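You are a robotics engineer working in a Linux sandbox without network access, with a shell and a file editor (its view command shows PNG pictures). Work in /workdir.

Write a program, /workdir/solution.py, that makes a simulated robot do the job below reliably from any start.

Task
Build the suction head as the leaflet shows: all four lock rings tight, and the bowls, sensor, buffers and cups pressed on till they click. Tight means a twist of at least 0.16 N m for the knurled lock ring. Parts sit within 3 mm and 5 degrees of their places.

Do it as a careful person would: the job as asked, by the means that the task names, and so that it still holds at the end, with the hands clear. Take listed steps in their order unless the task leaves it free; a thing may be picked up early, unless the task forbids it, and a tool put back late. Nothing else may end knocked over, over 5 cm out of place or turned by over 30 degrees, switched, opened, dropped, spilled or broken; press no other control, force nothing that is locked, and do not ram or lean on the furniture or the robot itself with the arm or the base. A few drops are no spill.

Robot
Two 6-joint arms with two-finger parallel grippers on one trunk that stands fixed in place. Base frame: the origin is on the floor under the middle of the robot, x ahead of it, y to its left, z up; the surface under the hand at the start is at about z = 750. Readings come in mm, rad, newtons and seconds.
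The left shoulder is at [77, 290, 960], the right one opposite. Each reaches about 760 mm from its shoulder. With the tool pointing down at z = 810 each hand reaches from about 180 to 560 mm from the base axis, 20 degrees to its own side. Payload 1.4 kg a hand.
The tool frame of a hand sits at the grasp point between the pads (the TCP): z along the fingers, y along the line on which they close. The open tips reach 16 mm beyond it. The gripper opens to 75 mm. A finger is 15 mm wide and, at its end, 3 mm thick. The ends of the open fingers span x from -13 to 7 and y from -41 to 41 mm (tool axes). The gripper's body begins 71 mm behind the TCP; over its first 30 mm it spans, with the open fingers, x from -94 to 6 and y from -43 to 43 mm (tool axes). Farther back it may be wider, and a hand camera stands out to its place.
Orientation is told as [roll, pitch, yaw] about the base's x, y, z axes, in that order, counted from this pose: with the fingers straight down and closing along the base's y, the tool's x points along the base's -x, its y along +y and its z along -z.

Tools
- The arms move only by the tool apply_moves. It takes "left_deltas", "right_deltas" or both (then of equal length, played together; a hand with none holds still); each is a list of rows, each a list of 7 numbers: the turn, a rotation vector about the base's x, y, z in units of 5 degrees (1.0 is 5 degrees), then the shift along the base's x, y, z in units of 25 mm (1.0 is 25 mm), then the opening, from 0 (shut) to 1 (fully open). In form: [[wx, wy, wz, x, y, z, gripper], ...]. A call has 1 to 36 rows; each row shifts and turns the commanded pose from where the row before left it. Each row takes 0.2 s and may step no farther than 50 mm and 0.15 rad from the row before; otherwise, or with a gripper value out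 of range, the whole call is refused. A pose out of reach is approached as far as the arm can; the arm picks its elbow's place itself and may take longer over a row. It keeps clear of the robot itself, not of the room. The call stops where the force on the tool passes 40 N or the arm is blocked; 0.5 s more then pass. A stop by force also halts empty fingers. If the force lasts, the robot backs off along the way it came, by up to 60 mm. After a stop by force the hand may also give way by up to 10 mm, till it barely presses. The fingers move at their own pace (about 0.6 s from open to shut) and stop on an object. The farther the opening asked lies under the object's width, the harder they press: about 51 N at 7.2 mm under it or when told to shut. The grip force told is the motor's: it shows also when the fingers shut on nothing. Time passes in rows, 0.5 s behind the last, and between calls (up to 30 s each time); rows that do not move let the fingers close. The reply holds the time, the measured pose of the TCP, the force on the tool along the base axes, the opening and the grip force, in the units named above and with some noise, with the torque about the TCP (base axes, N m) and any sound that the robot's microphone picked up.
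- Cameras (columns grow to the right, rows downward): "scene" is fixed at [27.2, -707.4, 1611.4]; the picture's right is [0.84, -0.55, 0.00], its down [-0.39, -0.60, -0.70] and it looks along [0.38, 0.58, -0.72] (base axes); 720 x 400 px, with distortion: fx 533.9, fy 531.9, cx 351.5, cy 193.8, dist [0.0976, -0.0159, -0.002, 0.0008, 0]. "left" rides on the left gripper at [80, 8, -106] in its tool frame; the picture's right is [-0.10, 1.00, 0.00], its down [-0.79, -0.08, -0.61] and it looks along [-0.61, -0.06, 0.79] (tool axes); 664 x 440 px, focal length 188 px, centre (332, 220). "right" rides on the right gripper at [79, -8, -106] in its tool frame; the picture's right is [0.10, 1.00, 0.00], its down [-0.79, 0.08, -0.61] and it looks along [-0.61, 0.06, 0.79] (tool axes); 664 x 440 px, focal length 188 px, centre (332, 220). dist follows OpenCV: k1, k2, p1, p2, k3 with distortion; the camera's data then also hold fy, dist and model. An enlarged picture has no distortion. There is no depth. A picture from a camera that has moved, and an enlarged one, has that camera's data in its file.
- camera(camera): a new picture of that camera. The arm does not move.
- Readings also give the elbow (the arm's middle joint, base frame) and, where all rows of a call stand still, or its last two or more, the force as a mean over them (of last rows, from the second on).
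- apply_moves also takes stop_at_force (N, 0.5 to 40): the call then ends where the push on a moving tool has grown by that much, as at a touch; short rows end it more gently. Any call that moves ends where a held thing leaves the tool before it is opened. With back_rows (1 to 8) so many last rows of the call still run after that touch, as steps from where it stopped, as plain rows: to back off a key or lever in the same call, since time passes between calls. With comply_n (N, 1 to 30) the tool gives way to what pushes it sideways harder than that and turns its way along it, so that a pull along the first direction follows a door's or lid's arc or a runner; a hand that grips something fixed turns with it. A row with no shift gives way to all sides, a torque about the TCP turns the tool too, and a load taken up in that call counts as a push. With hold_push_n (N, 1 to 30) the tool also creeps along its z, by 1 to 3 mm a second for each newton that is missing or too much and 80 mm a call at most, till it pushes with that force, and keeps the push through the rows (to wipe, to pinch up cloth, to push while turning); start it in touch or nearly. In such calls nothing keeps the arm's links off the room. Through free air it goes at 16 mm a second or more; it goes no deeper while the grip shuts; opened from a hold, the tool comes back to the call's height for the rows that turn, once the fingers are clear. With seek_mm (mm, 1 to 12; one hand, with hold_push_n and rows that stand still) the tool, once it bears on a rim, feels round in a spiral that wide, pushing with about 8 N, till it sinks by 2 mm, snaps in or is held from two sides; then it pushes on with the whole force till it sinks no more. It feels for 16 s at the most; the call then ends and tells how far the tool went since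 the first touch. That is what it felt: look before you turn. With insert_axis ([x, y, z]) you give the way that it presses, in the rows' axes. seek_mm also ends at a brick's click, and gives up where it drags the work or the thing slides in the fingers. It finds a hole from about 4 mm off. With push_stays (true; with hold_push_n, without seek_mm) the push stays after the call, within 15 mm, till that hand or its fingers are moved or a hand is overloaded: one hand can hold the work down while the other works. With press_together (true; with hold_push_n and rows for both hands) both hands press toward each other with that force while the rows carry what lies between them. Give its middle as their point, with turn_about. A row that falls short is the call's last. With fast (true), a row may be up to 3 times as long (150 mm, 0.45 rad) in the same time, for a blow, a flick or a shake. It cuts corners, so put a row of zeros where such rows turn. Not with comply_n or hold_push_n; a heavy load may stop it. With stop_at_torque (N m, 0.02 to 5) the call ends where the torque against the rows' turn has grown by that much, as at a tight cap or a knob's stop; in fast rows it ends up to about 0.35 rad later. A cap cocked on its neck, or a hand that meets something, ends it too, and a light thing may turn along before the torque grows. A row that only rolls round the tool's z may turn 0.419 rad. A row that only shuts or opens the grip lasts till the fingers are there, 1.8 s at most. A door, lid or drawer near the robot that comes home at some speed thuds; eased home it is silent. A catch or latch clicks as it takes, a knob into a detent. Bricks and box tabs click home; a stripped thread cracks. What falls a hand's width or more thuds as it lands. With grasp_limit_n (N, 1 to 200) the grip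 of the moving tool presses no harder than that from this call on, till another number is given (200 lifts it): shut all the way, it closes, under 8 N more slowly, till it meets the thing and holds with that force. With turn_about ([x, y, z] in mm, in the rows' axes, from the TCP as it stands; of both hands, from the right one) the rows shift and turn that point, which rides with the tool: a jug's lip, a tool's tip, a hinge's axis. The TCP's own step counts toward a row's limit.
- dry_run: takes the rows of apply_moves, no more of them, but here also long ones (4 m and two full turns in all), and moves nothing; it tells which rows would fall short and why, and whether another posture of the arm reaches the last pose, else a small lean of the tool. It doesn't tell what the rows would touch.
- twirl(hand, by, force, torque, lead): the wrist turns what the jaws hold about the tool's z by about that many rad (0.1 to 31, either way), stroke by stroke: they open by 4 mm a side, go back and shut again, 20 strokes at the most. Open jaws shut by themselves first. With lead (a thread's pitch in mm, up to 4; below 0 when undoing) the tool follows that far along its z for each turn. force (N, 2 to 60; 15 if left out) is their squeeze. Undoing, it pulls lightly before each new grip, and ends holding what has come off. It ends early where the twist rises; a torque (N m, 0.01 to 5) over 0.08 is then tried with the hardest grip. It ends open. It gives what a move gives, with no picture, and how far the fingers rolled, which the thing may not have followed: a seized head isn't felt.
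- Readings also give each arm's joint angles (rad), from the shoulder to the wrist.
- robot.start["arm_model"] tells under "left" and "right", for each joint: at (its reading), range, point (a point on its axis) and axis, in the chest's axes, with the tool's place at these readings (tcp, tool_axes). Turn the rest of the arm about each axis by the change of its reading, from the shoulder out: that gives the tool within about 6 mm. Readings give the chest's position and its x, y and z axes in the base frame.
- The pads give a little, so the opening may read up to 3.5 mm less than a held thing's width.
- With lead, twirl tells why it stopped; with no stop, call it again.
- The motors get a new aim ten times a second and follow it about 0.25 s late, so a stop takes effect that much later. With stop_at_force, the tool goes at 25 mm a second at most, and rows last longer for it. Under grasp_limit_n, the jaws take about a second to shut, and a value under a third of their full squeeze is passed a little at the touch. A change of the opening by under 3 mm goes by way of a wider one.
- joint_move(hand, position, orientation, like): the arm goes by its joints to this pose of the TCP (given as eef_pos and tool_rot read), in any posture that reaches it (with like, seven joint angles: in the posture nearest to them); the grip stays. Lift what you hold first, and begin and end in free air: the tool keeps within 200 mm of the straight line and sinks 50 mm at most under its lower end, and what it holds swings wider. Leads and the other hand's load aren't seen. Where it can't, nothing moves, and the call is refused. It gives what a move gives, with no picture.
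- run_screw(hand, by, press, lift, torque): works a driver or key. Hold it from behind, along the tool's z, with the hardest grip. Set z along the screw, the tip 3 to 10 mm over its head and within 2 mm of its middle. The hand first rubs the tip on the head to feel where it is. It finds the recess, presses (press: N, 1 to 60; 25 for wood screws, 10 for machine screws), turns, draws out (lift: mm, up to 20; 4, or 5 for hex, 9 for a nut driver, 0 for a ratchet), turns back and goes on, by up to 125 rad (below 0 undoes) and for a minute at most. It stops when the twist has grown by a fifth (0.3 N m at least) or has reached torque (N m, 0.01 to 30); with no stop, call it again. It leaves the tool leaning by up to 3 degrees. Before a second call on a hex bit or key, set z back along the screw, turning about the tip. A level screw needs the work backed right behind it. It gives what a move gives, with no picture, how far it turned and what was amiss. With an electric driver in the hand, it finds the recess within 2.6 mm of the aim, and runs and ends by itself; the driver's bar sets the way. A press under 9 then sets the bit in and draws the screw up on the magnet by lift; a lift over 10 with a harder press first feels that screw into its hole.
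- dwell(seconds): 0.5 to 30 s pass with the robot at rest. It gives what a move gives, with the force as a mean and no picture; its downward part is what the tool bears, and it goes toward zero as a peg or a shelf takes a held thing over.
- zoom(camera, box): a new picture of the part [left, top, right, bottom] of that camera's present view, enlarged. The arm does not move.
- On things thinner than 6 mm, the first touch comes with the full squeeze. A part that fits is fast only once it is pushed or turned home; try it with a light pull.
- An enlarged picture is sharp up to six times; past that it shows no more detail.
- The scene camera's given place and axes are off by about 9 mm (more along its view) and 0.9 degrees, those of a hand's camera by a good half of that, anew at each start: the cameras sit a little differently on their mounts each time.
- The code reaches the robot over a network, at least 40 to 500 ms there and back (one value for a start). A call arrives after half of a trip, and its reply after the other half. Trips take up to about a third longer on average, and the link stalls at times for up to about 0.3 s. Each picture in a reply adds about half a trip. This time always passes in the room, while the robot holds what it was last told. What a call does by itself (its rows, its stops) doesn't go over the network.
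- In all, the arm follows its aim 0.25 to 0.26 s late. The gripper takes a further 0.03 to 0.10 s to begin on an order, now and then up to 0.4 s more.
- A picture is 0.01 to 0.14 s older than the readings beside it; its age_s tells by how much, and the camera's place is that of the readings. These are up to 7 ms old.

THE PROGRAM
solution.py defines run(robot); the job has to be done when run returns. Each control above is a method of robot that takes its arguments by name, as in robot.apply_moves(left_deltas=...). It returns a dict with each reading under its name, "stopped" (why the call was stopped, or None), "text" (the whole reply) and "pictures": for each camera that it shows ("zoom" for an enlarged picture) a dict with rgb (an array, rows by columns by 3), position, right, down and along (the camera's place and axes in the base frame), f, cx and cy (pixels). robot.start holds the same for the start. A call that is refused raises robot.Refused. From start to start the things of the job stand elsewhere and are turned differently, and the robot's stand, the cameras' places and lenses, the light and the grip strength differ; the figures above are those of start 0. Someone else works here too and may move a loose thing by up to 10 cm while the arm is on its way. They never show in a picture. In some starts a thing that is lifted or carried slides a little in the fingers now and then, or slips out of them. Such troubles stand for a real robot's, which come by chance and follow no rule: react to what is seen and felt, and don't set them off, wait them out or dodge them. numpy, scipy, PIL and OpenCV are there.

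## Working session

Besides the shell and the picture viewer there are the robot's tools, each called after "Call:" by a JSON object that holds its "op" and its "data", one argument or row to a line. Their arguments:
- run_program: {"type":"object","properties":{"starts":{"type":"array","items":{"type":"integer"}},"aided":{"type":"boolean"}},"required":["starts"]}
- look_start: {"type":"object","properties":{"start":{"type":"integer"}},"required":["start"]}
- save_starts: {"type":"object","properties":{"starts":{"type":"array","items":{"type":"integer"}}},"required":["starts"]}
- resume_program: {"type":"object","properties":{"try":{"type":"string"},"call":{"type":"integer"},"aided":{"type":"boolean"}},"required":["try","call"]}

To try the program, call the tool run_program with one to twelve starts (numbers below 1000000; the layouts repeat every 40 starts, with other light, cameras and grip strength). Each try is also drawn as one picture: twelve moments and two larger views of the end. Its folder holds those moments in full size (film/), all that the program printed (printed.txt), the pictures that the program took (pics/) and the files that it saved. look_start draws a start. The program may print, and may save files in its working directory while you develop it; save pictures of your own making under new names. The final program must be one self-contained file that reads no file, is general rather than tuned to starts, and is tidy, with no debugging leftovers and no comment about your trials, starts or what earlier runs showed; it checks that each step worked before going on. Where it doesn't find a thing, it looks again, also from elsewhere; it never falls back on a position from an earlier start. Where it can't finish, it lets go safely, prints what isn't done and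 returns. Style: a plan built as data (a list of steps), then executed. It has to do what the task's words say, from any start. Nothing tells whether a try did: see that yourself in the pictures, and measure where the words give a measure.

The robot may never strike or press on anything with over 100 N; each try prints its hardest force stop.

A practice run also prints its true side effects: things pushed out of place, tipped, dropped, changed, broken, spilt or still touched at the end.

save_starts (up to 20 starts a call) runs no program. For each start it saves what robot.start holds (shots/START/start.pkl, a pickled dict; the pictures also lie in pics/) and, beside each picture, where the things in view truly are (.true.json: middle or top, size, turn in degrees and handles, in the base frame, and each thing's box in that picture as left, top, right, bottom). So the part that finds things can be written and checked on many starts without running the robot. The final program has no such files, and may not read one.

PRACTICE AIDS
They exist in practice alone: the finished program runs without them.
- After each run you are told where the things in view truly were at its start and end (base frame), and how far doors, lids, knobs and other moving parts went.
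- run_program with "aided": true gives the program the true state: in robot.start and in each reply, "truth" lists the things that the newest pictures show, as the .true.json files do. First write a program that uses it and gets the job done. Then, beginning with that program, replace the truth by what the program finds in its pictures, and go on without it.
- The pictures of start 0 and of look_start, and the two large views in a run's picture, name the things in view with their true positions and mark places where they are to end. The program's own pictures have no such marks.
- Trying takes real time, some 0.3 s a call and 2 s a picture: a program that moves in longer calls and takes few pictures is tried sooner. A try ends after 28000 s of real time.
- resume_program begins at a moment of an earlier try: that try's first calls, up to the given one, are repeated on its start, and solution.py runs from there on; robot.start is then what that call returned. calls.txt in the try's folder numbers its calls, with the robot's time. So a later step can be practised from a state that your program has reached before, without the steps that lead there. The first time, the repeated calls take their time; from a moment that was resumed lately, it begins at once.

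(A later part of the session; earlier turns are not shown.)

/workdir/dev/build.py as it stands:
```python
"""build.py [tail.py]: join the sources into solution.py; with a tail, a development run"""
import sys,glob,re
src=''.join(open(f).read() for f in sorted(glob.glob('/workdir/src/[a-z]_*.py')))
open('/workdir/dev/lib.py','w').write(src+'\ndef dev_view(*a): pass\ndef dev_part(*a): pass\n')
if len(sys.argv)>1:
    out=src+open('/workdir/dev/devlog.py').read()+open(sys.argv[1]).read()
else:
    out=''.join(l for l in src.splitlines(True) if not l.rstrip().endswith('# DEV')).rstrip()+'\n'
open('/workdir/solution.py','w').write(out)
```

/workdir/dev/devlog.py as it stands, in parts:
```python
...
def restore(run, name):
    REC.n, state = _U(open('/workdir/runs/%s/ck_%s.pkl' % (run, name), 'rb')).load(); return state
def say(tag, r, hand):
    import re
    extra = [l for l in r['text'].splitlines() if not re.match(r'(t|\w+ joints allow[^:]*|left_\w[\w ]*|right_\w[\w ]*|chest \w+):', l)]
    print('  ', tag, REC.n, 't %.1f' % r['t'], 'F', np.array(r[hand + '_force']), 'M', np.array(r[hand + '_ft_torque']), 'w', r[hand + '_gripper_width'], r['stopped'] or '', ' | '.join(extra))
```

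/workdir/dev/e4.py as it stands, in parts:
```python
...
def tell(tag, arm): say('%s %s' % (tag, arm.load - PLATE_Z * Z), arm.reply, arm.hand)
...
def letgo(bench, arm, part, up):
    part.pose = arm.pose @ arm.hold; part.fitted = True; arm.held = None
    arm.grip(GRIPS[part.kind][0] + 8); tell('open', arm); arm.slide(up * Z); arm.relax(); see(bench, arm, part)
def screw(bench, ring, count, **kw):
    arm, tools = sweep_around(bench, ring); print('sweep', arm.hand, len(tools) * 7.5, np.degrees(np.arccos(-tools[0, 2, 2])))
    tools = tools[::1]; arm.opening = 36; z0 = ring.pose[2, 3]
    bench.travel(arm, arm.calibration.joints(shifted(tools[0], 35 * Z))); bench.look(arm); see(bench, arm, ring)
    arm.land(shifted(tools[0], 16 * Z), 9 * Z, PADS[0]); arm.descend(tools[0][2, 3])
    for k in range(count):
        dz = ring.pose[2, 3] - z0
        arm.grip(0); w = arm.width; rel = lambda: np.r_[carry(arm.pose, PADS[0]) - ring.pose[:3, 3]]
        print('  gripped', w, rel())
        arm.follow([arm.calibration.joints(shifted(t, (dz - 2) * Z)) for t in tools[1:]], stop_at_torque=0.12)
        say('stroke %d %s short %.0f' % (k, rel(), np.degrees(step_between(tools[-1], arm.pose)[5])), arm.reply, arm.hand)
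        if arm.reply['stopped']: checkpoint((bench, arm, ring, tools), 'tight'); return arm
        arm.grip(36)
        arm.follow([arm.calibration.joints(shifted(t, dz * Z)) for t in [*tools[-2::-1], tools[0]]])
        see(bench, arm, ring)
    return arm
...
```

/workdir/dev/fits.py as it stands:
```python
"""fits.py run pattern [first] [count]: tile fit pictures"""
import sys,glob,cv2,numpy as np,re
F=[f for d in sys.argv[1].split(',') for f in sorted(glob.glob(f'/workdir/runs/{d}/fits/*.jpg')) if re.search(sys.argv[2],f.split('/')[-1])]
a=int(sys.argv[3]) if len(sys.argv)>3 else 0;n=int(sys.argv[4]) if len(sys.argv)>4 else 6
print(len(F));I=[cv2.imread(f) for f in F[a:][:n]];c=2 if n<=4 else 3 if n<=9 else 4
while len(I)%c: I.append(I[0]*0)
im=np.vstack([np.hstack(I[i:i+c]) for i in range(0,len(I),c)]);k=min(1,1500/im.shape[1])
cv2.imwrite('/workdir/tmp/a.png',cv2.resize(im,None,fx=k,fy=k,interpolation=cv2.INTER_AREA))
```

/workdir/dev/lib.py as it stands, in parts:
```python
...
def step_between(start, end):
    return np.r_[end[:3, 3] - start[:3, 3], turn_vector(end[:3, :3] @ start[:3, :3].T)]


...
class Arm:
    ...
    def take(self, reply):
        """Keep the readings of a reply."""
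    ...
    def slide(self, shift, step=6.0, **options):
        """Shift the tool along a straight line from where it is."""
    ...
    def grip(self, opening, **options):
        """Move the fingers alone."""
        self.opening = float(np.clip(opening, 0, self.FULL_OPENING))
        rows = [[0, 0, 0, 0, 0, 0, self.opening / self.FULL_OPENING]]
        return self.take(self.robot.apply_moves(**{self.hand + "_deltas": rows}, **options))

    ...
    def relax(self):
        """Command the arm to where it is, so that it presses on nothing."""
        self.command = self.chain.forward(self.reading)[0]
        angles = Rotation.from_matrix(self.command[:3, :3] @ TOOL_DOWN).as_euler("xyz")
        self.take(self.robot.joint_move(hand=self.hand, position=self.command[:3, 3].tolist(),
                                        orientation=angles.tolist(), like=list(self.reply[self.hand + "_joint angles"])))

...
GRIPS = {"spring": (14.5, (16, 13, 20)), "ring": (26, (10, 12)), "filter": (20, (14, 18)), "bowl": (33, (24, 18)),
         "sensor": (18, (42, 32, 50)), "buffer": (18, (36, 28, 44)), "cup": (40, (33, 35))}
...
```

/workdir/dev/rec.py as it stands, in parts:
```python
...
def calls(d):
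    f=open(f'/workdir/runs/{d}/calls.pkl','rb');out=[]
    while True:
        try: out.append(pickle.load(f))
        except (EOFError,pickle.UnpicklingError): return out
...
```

```bash
cd /workdir/dev && cat > txt.py <<'E'
"""txt.py run first last: what the replies say beyond the readings"""
from rec import *
import sys,re
C=calls(sys.argv[1])
for n,(name,a,r) in enumerate(C):
    if int(sys.argv[2])<=n<=int(sys.argv[3]) and 't' in r:
        h='left' if 'left_deltas' in a or a.get('hand')=='left' else 'right'
        extra=[l for l in r['text'].splitlines() if not re.match(r'(t|\w+ joints allow[^:]*|left_\w[\w ]*|right_\w[\w ]*|chest \w+):', l)]
        print(n,name[:5],len(a.get(h+'_deltas',[])),{k:v for k,v in a.items() if k in('hold_push_n','seek_mm','stop_at_torque')},r['t'],np.array(r[h+'_eef_pos']),np.array(r[h+'_force']),np.array(r[h+'_ft_torque']),r[h+'_gripper_width'],' | '.join(extra))
E
python txt.py 016_start8 62 72; python txt.py 016_start8 97 100;  python txt.py 016_start8 120 128; python -c "
from rec import *
C=calls('016_start8');print(np.array(C[128][1]['right_deltas'])); print(C[66][2].keys())"; python txt.py 016_start5 139 145; grep -v "land\|hold" ../runs/016_start3/dev.txt | tail -n +6 | cut -c1-170 | head -50
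```

```text
63 apply 2 {} 76.5 [ 408.3 -139.6  832.7] [1.5 0.  4.8] [-0.01  0.13 -0.01] 16.6 
64 apply 2 {} 77.6 [ 408.7 -140.7  831.1] [1.8 1.6 5.5] [0.01 0.1  0.  ] 16.6 
65 apply 15 {'hold_push_n': 5} 81.2 [ 408.2 -139.9  827.8] [0.  0.9 7.2] [-0.01  0.09  0.  ] 16.6 
66 apply 15 {'hold_push_n': 10} 84.8 [ 408.  -139.9  826. ] [-0.5 -0.8 11.1] [0.01 0.13 0.02] 16.6 
67 apply 15 {'hold_push_n': 15} 88.3 [ 408.2 -139.6  821.4] [-1.3 -1.2 16.8] [0.03 0.19 0.  ] 16.6 heard: snap
68 apply 15 {'hold_push_n': 20} 91.9 [ 408.2 -139.5  820.9] [-2.5 -1.3 21.7] [0.03 0.18 0.  ] 16.6 
69 apply 15 {'hold_push_n': 28} 95.5 [ 408.4 -139.8  820. ] [-3.1 -1.3 29. ] [0.11 0.23 0.02] 16.6 
70 apply 1 {} 97.1 [ 408.6 -140.4  822.8] [-0.8  0.   1.2] [0.   0.09 0.02] 25.6 
71 apply 7 {} 99.1 [ 407.7 -141.4  811.8] [-0.5  0.3 -1.5] [ 0.02 -0.06 -0.03] 25.6 
72 joint 0 {} 99.9 [ 407.7 -141.1  811.4] [-0.5 -1.3 -0.6] [ 0.03 -0.03 -0.05] 25.6 
97 apply 2 {'hold_push_n': 8, 'seek_mm': 4} 143.3 [ 470.3 -123.4  829. ] [ 0.4 -0.7 10.3] [ 0.07 -0.03  0.06] 18.3 the right tool went since the first touch: [0.0, 0.6, 0.0]
98 apply 1 {} 145.0 [ 470.3 -124.   830.2] [ 0.4  0.1 -0.5] [-0.02  0.04  0.04] 28.3 
99 apply 7 {} 147.0 [ 470.4 -122.3  842.2] [-0.1 -0.5 -2.1] [ 0.04 -0.06  0.03] 28.3 
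100 joint 0 {} 147.8 [ 470.3 -123.   841.8] [ 2.1  0.8 -0.1] [0.   0.05 0.03] 28.3 
120 apply 5 {} 167.9 [ 473.9 -123.9  837.1] [ 0.  -0.8  1.6] [-0.01  0.1   0.02] 31.6 
121 apply 2 {} 169.0 [ 474.3 -123.3  827.9] [ 1.3 -0.4  2.7] [-0.02  0.05  0.02] 31.6 
122 apply 15 {'hold_push_n': 5} 172.6 [ 474.5 -123.5  826.2] [2.  0.1 7.4] [-0.17  0.14  0.05] 31.6 heard: snap
123 apply 15 {'hold_push_n': 10} 176.2 [ 474.4 -123.   825.7] [ 4.1  1.2 13.1] [-0.23  0.08  0.  ] 31.6 
124 apply 15 {'hold_push_n': 15} 179.7 [ 474.6 -123.2  825. ] [ 1.7  1.1 15.2] [-0.21  0.07 -0.03] 31.6 
125 apply 15 {'hold_push_n': 20} 183.3 [ 474.4 -123.2  824.6] [ 0.3  0.4 20.5] [-0.21 -0.07 -0.02] 31.6 
126 apply 15 {'hold_push_n': 28} 186.9 [ 474.6 -123.   823.1] [-3.8 -1.8 28.7] [-0.1   0.24 -0.07] 31.6 
127 apply 1 {} 188.3 [ 475.6 -123.1  827.1] [1.4 1.3 1. ] [-0.04  0.07 -0.04] 40.5 
128 apply 7 {} 189.3 [ 477.6 -122.6  811.6] [-0.2 -0.4  1.1] [-0.09  0.02  0.01] 40.5 stops so far: 1, the hardest at 40 N | stopped in row 3 (right hand): the force on the tool passed its limit at 40 N (the readings are from after the stop); the commanded pose is now the measured one
[[ 0.1  -0.29 -0.01  0.23  0.09  0.8   0.55]
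 [ 0.   -0.    0.   -0.01 -0.    0.23  0.55]
 [ 0.   -0.   -0.   -0.01 -0.    0.23  0.55]
 [ 0.   -0.    0.   -0.01 -0.    0.23  0.55]
 [ 0.   -0.    0.   -0.01 -0.    0.23  0.55]
 [ 0.   -0.   -0.   -0.01 -0.    0.23  0.55]
 [ 0.   -0.    0.   -0.01 -0.    0.23  0.55]]
dict_keys(['stopped', 'text', 't', 'left_eef_pos', 'left_tool_rot', 'left_force', 'left_mean force', 'left_ft_torque', 'left_gripper_width', 'left_grasp_force', 'left_joint angles', 'left_elbow', 'right_eef_pos', 'right_tool_rot', 'right_force', 'right_mean force', 'right_ft_torque', 'right_gripper_width', 'right_grasp_force', 'right_joint angles', 'right_elbow', "right joints allow a turn about the tool's z of", 'chest position', 'chest axes', 'pictures'])
139 apply 1 {} 288.4 [360.2 -91.5 839.8] [2.4 2.  0. ] [ 0.05  0.05 -0.01] 24.1 
140 apply 31 {'stop_at_torque': 0.12} 298.4 [358.  -89.1 837.6] [2.6 0.9 3.9] [ 0.   -0.26  0.11] 24.1 
141 apply 1 {} 299.8 [357.9 -89.5 837.7] [-0.9 -1.1  0.4] [ 0.   -0.06 -0.01] 36.0 
142 apply 32 {} 306.8 [361.5 -90.9 833.3] [2.2 2.7 0.1] [-0.01  0.02 -0.02] 36.0 
144 apply 1 {} 307.9 [360.5 -91.9 833. ] [ 2.9  3.4 -0.4] [-0.22  0.18 -0.02] 24.5 
145 apply 31 {'stop_at_torque': 0.12} 312.1 [359.1 -92.  834.1] [2.  3.1 0.9] [-0.02 -0.12 -0.19] 24.5 stopped in row 9 (right hand): the torque grew by the amount asked; the commanded pose is now the measured one
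  guess cup [131.82 492.33   8.38] [-0.15 -0.59  0.8 ] 0.33 2
  guess cup [131.54 504.17   4.83] [ 0.28 -0.86  0.43] 0.3 2
{'spring': 0, 'ring': 0, 'filter': 0, 'bowl': 0, 'sensor': 0, 'buffer': 0, 'cup': 0}
CHECKPOINT survey 42
pick spring [-84.9   50.01  13.  ] right tilt 40 cost 4.7 direct
  measure spring 0.91 0.46 [-84.94  50.46  -0.54] [-0. -0.  1.] moved [-0.05  0.44 -0.54]
  measure spring 0.77 0.25 [-89.52  48.37  -0.05] [-0.  0.  1.] moved [-4.58 -2.08  0.49]
  at part [ 0.31 -0.55 -2.31]
  width 13.7
  over [ 0.31 -0.6  13.95] [-3.24  0.08]
  over [ 0.14 -0.13 -0.1 ] [-0.82 -0.01]
   down to 45: [-31.82 -94.8   49.3 ] 61 t 81.5 F [0.6 0.1 2.7] M [0.02 0.09 0.02] w 13.4  
   down to 2: [-30.05 -94.69   3.44] 62 t 83.8 F [-0.1 -0.2  3.3] M [0.   0.11 0.01] w 13.4  
   open [-30.14 -94.57   3.34] 63 t 84.9 F [ 0.7 -1.3  3.5] M [0.07 0.04 0.02] w 22.2  
  ended 0.707063180236826 0.3522727272727273 [-28.29 -94.22   1.63]
pick ring [  8.02 167.91   7.5 ] right tilt 20 cost 1.5 direct
  measure ring 0.83 0.89 [  8.   167.63   0.46] [ 0. -0.  1.] moved [-0.01 -0.29  0.46]
  measure ring 0.78 0.83 [  7.33 167.93  -0.23] [ 0. -0.  1.] moved [-0.67  0.3  -0.69]
  at part [-0.42 -0.37  0.32]
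  width 24.4
  over [-1.58  1.54 12.61] [ 0.19 -0.24]
  over [ 1.06 -0.17 -0.87] [-0.43 -0.05]
  over [0.14 0.33 0.05] [-0.11 -0.03]
   down to 45: [-38.33 -94.76  44.59] 89 t 118.7 F [1.1 0.3 0.8] M [0.   0.08 0.02] w 24.4  
   down to 32: [-37.81 -94.87  33.42] 90 t 120.0 F [-0.6  0.1  3.5] M [ 0.03  0.06 -0.02] w 24.4  
   open [-37.71 -94.84  33.76] 91 t 121.6 F [ 0.6 -0.2  0.6] M [-0.01  0.01 -0.01] w 34.3  
  ended 0.7787925696594428 0.81849119398329 [-37.59 -94.94  33.58]
CHECKPOINT ring 94
sweep right 105.0 8.537736462515939e-07
  ended 0.8032162419623721 0.8262200862803357 [-38.12 -95.48  34.72]
  gripped 24.2 [0.65 1.15 7.96]
   stroke 0 [0.59 0.38 7.82] short 0 102 t 139.2 F [ 4.4 -1.   0.3] M [ 0.05 -0.04  0.1 ] w 24.2  
  ended 0.8203720084525038 0.8084937562333777 [-37.98 -95.11  33.68]
  gripped 24.2 [-0.06 -0.06  9.88]
   stroke 1 [-0.06  0.17  9.23] short 1 107 t 151.9 F [4.  0.3 1.3] M [ 0.02 -0.24  0.07] w 24.1  
  ended 0.8216773551525872 0.823546718543684 [-37.96 -94.93  33.26]
  gripped 24.9 [-0.32 -1.03  8.76]
   stroke 2 [-0.53  0.76  8.76] short 0 112 t 163.5 F [ 5.7 -0.4  0.9] M [-0.01  0.03  0.13] w 24.9  
  ended 0.7733027421494915 0.8044514757521609 [-38.05 -95.17  33.18]
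  gripped 24.7 [0.2  0.51 9.46]
   stroke 3 [0.28 0.65 9.13] short 1 117 t 174.7 F [ 5.4 -0.6  1.9] M [ 0.02 -0.34  0.13] w 24.7  
  ended 0.7888133323504841 0.8167375605157081 [-37.84 -94.87  32.38]
  gripped 24.5 [ 0.38  0.24 10.07]
   stroke 4 [ 0.37 -0.33  9.68] short 1 122 t 186.0 F [7.3 0.3 0.6] M [-0.02  0.03  0.12] w 24.5  
  ended 0.7916543810506658 0.8360547004862035 [-37.99 -95.12  32.43]
  gripped 23.8 [0.11 0.25 8.74]
   stroke 5 [0.16 0.4  8.62] short 1 127 t 198.3 F [ 3.   0.2 -0.4] M [-0.06 -0.17  0.11] w 23.8  
  ended 0.8093149540517961 0.8156061375394781 [-38.04 -95.    32.01]
  gripped 24.6 [0.25 0.56 9.72]
   stroke 6 [ 0.49 -0.26  9.24] short 0 132 t 210.5 F [ 2.  -0.3  0.7] M [0.08 0.04 0.07] w 24.6  
```

View /workdir/runs/016_start8/film.png

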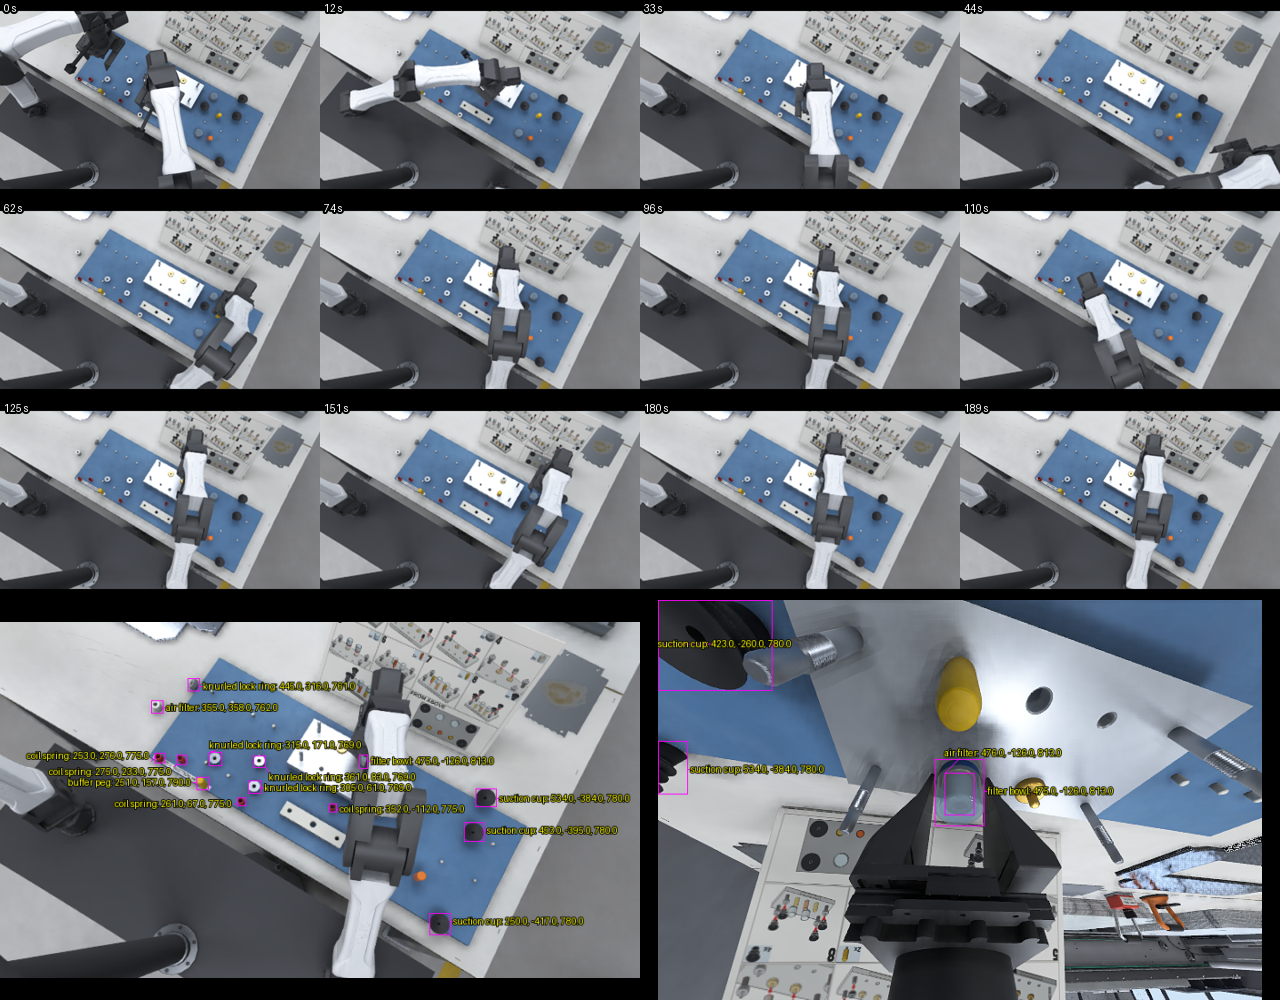

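```bash
cd /workdir/dev && python - <<'E'
s=open('e4.py').read()
open('common.py','w').write(s[:s.index('def screw')].replace("    arm.grip(GRIPS[part.kind][0] + 8); tell('open', arm); arm.slide(up * Z); arm.relax(); see","    arm.grip(GRIPS[part.kind][0] + 8); tell('open', arm); arm.slide(up * Z); tell('up', arm); see"))
E
cat common.py - > e.py <<'E'
def main(robot):
    bench, arm, ring, tools = restore('016_start5', 'tight'); arm.take(robot.start)
    start = arm.pose; cmd = arm.command
    def yaw(): return np.degrees(step_between(start, arm.pose)[5])
    total = 0
    for k in range(40):
        d = 1.5 if k < 12 else 3 if k < 24 else 6; total += d
        rows = [[0, 0, -d / 5, 0, 0, 0, 0]] + [[0] * 7] * 3
        arm.take(robot.apply_moves(right_deltas=rows))
        say('cmd %.1f yaw %.1f' % (-total, yaw()), arm.reply, arm.hand)
        if 'crack' in arm.reply['text'] or arm.reply['stopped']: break
E
python build.py e.py
```

```text
(no output)
```

Call:
{"op": "resume_program", "data": {
  "try": "016_start5",
  "call": 145
}}

```text
start 5: the program ran to its end; ended at 354 s after 31 calls; force stops 0; side effects: none; picture: runs/017_start5/film.png
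truly, at the start (base frame, mm): coil spring middle [234.0, 337.0, 775.0], turned 80.0 degrees; coil spring middle [352.0, 431.0, 763.0], turned 55.0 degrees; coil spring middle [313.0, 288.0, 775.0], turned -127.0 degrees; coil spring middle [299.0, 102.0, 775.0], turned 103.0 degrees; air filter middle [289.0, -56.0, 774.0], turned -105.0 degrees; air filter middle [263.0, 238.0, 774.0], turned -32.0 degrees; knurled lock ring middle [265.0, 153.0, 769.0], turned -28.0 degrees; suction cup middle [200.0, -69.0, 780.0], turned -109.0 degrees; knurled lock ring middle [202.0, 266.0, 769.0], turned -90.0 degrees; suction cup middle [202.0, -250.0, 780.0], turned 101.0 degrees; knurled lock ring middle [355.0, 188.0, 769.0], turned -46.0 degrees; suction cup middle [466.0, -336.0, 780.0], turned 165.0 degrees; knurled lock ring middle [279.0, 361.0, 769.0], turned 38.0 degrees; suction cup middle [471.0, -410.0, 768.0], turned -119.0 degrees; filter bowl middle [270.0, -214.0, 780.0], turned 38.0 degrees; buffer peg middle [385.0, 240.0, 790.0], turned -38.0 degrees
truly, at the end (base frame, mm): coil spring middle [234.0, 337.0, 775.0], turned 80.0 degrees; coil spring middle [352.0, 431.0, 763.0], turned 55.0 degrees; coil spring middle [313.0, 288.0, 775.0], turned -127.0 degrees; coil spring middle [356.0, -90.0, 807.0], turned -10.0 degrees; air filter middle [289.0, -56.0, 774.0], turned -105.0 degrees; air filter middle [263.0, 238.0, 774.0], turned -32.0 degrees; knurled lock ring middle [356.0, -90.0, 828.0], turned -50.0 degrees; suction cup middle [200.0, -69.0, 780.0], turned -109.0 degrees; knurled lock ring middle [202.0, 266.0, 769.0], turned -90.0 degrees; suction cup middle [202.0, -250.0, 780.0], turned 101.0 degrees; knurled lock ring middle [355.0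, 188.0, 769.0], turned -46.0 degrees; suction cup middle [466.0, -336.0, 780.0], turned 165.0 degrees; knurled lock ring middle [279.0, 361.0, 769.0], turned 38.0 degrees; suction cup middle [471.0, -410.0, 768.0], turned -119.0 degrees; filter bowl middle [270.0, -214.0, 780.0], turned 38.0 degrees; buffer peg middle [385.0, 240.0, 790.0], turned -38.0 degrees
wall 133 cpu 1
```

```bash
cd /workdir; ls -d runs/017*; cat runs/017*/dev.txt | cut -c1-150; head -5 runs/016_start5/calls.txt; tail -3 runs/016_start5/calls.txt | cut -c1-200
```

```text
runs/017_start5
   cmd -1.5 yaw -0.1 146 t 313.5 F [-1.  -0.3  0.1] M [ 0.03 -0.01  0.01] w 24.9  
   cmd -3.0 yaw -0.3 147 t 314.8 F [-1.7 -1.1 -0.6] M [ 0.03 -0.12  0.16] w 24.9  
   cmd -4.5 yaw -0.9 148 t 316.2 F [-3.2 -2.3 -0.5] M [0.05 0.06 0.24] w 24.9  
   cmd -6.0 yaw -2.0 149 t 317.6 F [-2.  -2.4 -0.1] M [0.01 0.25 0.28] w 24.9  
   cmd -7.5 yaw -3.5 150 t 319.0 F [-2.8 -3.4  0.1] M [0.03 0.18 0.31] w 24.9  
   cmd -9.0 yaw -4.8 151 t 320.3 F [-2.4 -1.9 -0.1] M [0.01 0.21 0.33] w 24.9  
   cmd -10.5 yaw -6.4 152 t 321.7 F [-3.9 -3.8  0.4] M [ 0.03 -0.25  0.37] w 24.9  
   cmd -12.0 yaw -7.6 153 t 323.1 F [-2.4 -1.3  0.4] M [-0.06  0.06  0.37] w 24.9  
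   cmd -13.5 yaw -9.4 154 t 324.4 F [-0.9 -0.2 -0.4] M [-0.07 -0.01  0.32] w 24.9  
   cmd -15.0 yaw -10.4 155 t 325.8 F [-1.1 -1.2  0.4] M [-0.07  0.22  0.32] w 24.9  
   cmd -16.5 yaw -12.1 156 t 327.2 F [-3.4 -2.5  0.4] M [-0.15 -0.15  0.37] w 24.9  
   cmd -18.0 yaw -13.7 157 t 328.6 F [-4.2 -2.5 -0.8] M [-0.01 -0.32  0.39] w 24.9  
   cmd -21.0 yaw -15.3 158 t 329.9 F [-4.6 -2.3  0.2] M [ 0.03 -0.23  0.61] w 24.9  
   cmd -24.0 yaw -18.1 159 t 331.3 F [-3.2 -1.7 -0.1] M [-0.07 -0.09  0.61] w 25.0  
   cmd -27.0 yaw -21.6 160 t 332.7 F [-3.2 -1.3 -0.1] M [-0.02  0.03  0.52] w 25.0  
   cmd -30.0 yaw -25.0 161 t 334.0 F [-1.7 -0.5  0.4] M [-0.08 -0.09  0.46] w 24.9  
   cmd -33.0 yaw -28.7 162 t 335.4 F [-4.7 -2.5  0.3] M [ 0.   -0.14  0.37] w 24.8  
   cmd -36.0 yaw -32.2 163 t 336.8 F [-2.6 -1.1  0.6] M [-0.07  0.    0.25] w 24.3  
   cmd -39.0 yaw -34.6 164 t 338.1 F [-2.9 -1.   0.1] M [-0.06  0.04  0.38] w 24.2  
   cmd -42.0 yaw -36.6 165 t 339.5 F [-3.3 -1.4 -0.5] M [-0.02 -0.06  0.51] w 24.2  
   cmd -45.0 yaw -38.6 166 t 340.9 F [-5.3 -2.7 -0.1] M [-0.06 -0.14  0.66] w 24.3  
   cmd -48.0 yaw -40.7 167 t 342.3 F [-4.7 -1.9  0.7] M [-0.1  -0.17  0.76] w 24.5  
   cmd -51.0 yaw -44.5 168 t 343.6 F [-1.3  0.7  0.2] M [-0.1  -0.14  0.64] w 24.9  
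   cmd -54.0 yaw -47.8 169 t 345.0 F [-2.1 -1.8 -0.2] M [-0.02 -0.17  0.61] w 24.7  
   cmd -60.0 yaw -55.0 170 t 346.4 F [-1.6  0.   0.4] M [-0.06 -0.15  0.43] w 24.6  
   cmd -66.0 yaw -61.5 171 t 347.7 F [ 0.6  0.8 -0.6] M [-0.08 -0.11  0.33] w 24.4  
   cmd -72.0 yaw -67.0 172 t 349.1 F [3.  2.2 2.1] M [-0.11 -0.06  0.44] w 24.2  
   cmd -78.0 yaw -75.3 173 t 350.5 F [4.8 2.6 1.4] M [-0.05 -0.1   0.07] w 23.4  
   cmd -84.0 yaw -80.9 174 t 351.9 F [5.2 3.9 2. ] M [-0.17  0.03  0.12] w 22.8  
   cmd -90.0 yaw -86.2 175 t 353.2 F [4.1 2.3 0.8] M [-0.17 -0.06  0.29] w 22.6  
   cmd -96.0 yaw -93.5 176 t 354.4 F [-1.1 -1.   0.7] M [ 0.01 -0.03 -0.06] w 0.0 stopped in row 4 (right hand): the held thing left the tool; the com
1 0.5 s zoom
2 0.8 s camera
3 1.1 s zoom
4 1.4 s camera
5 6.2 s apply_moves
143 306.9 s zoom
144 307.9 s apply_moves
145 312.1 s apply_moves
```

```bash
cd /workdir/dev && python fits.py 016_start3,016_start5 'spring' 0 12
```

```text
12
```

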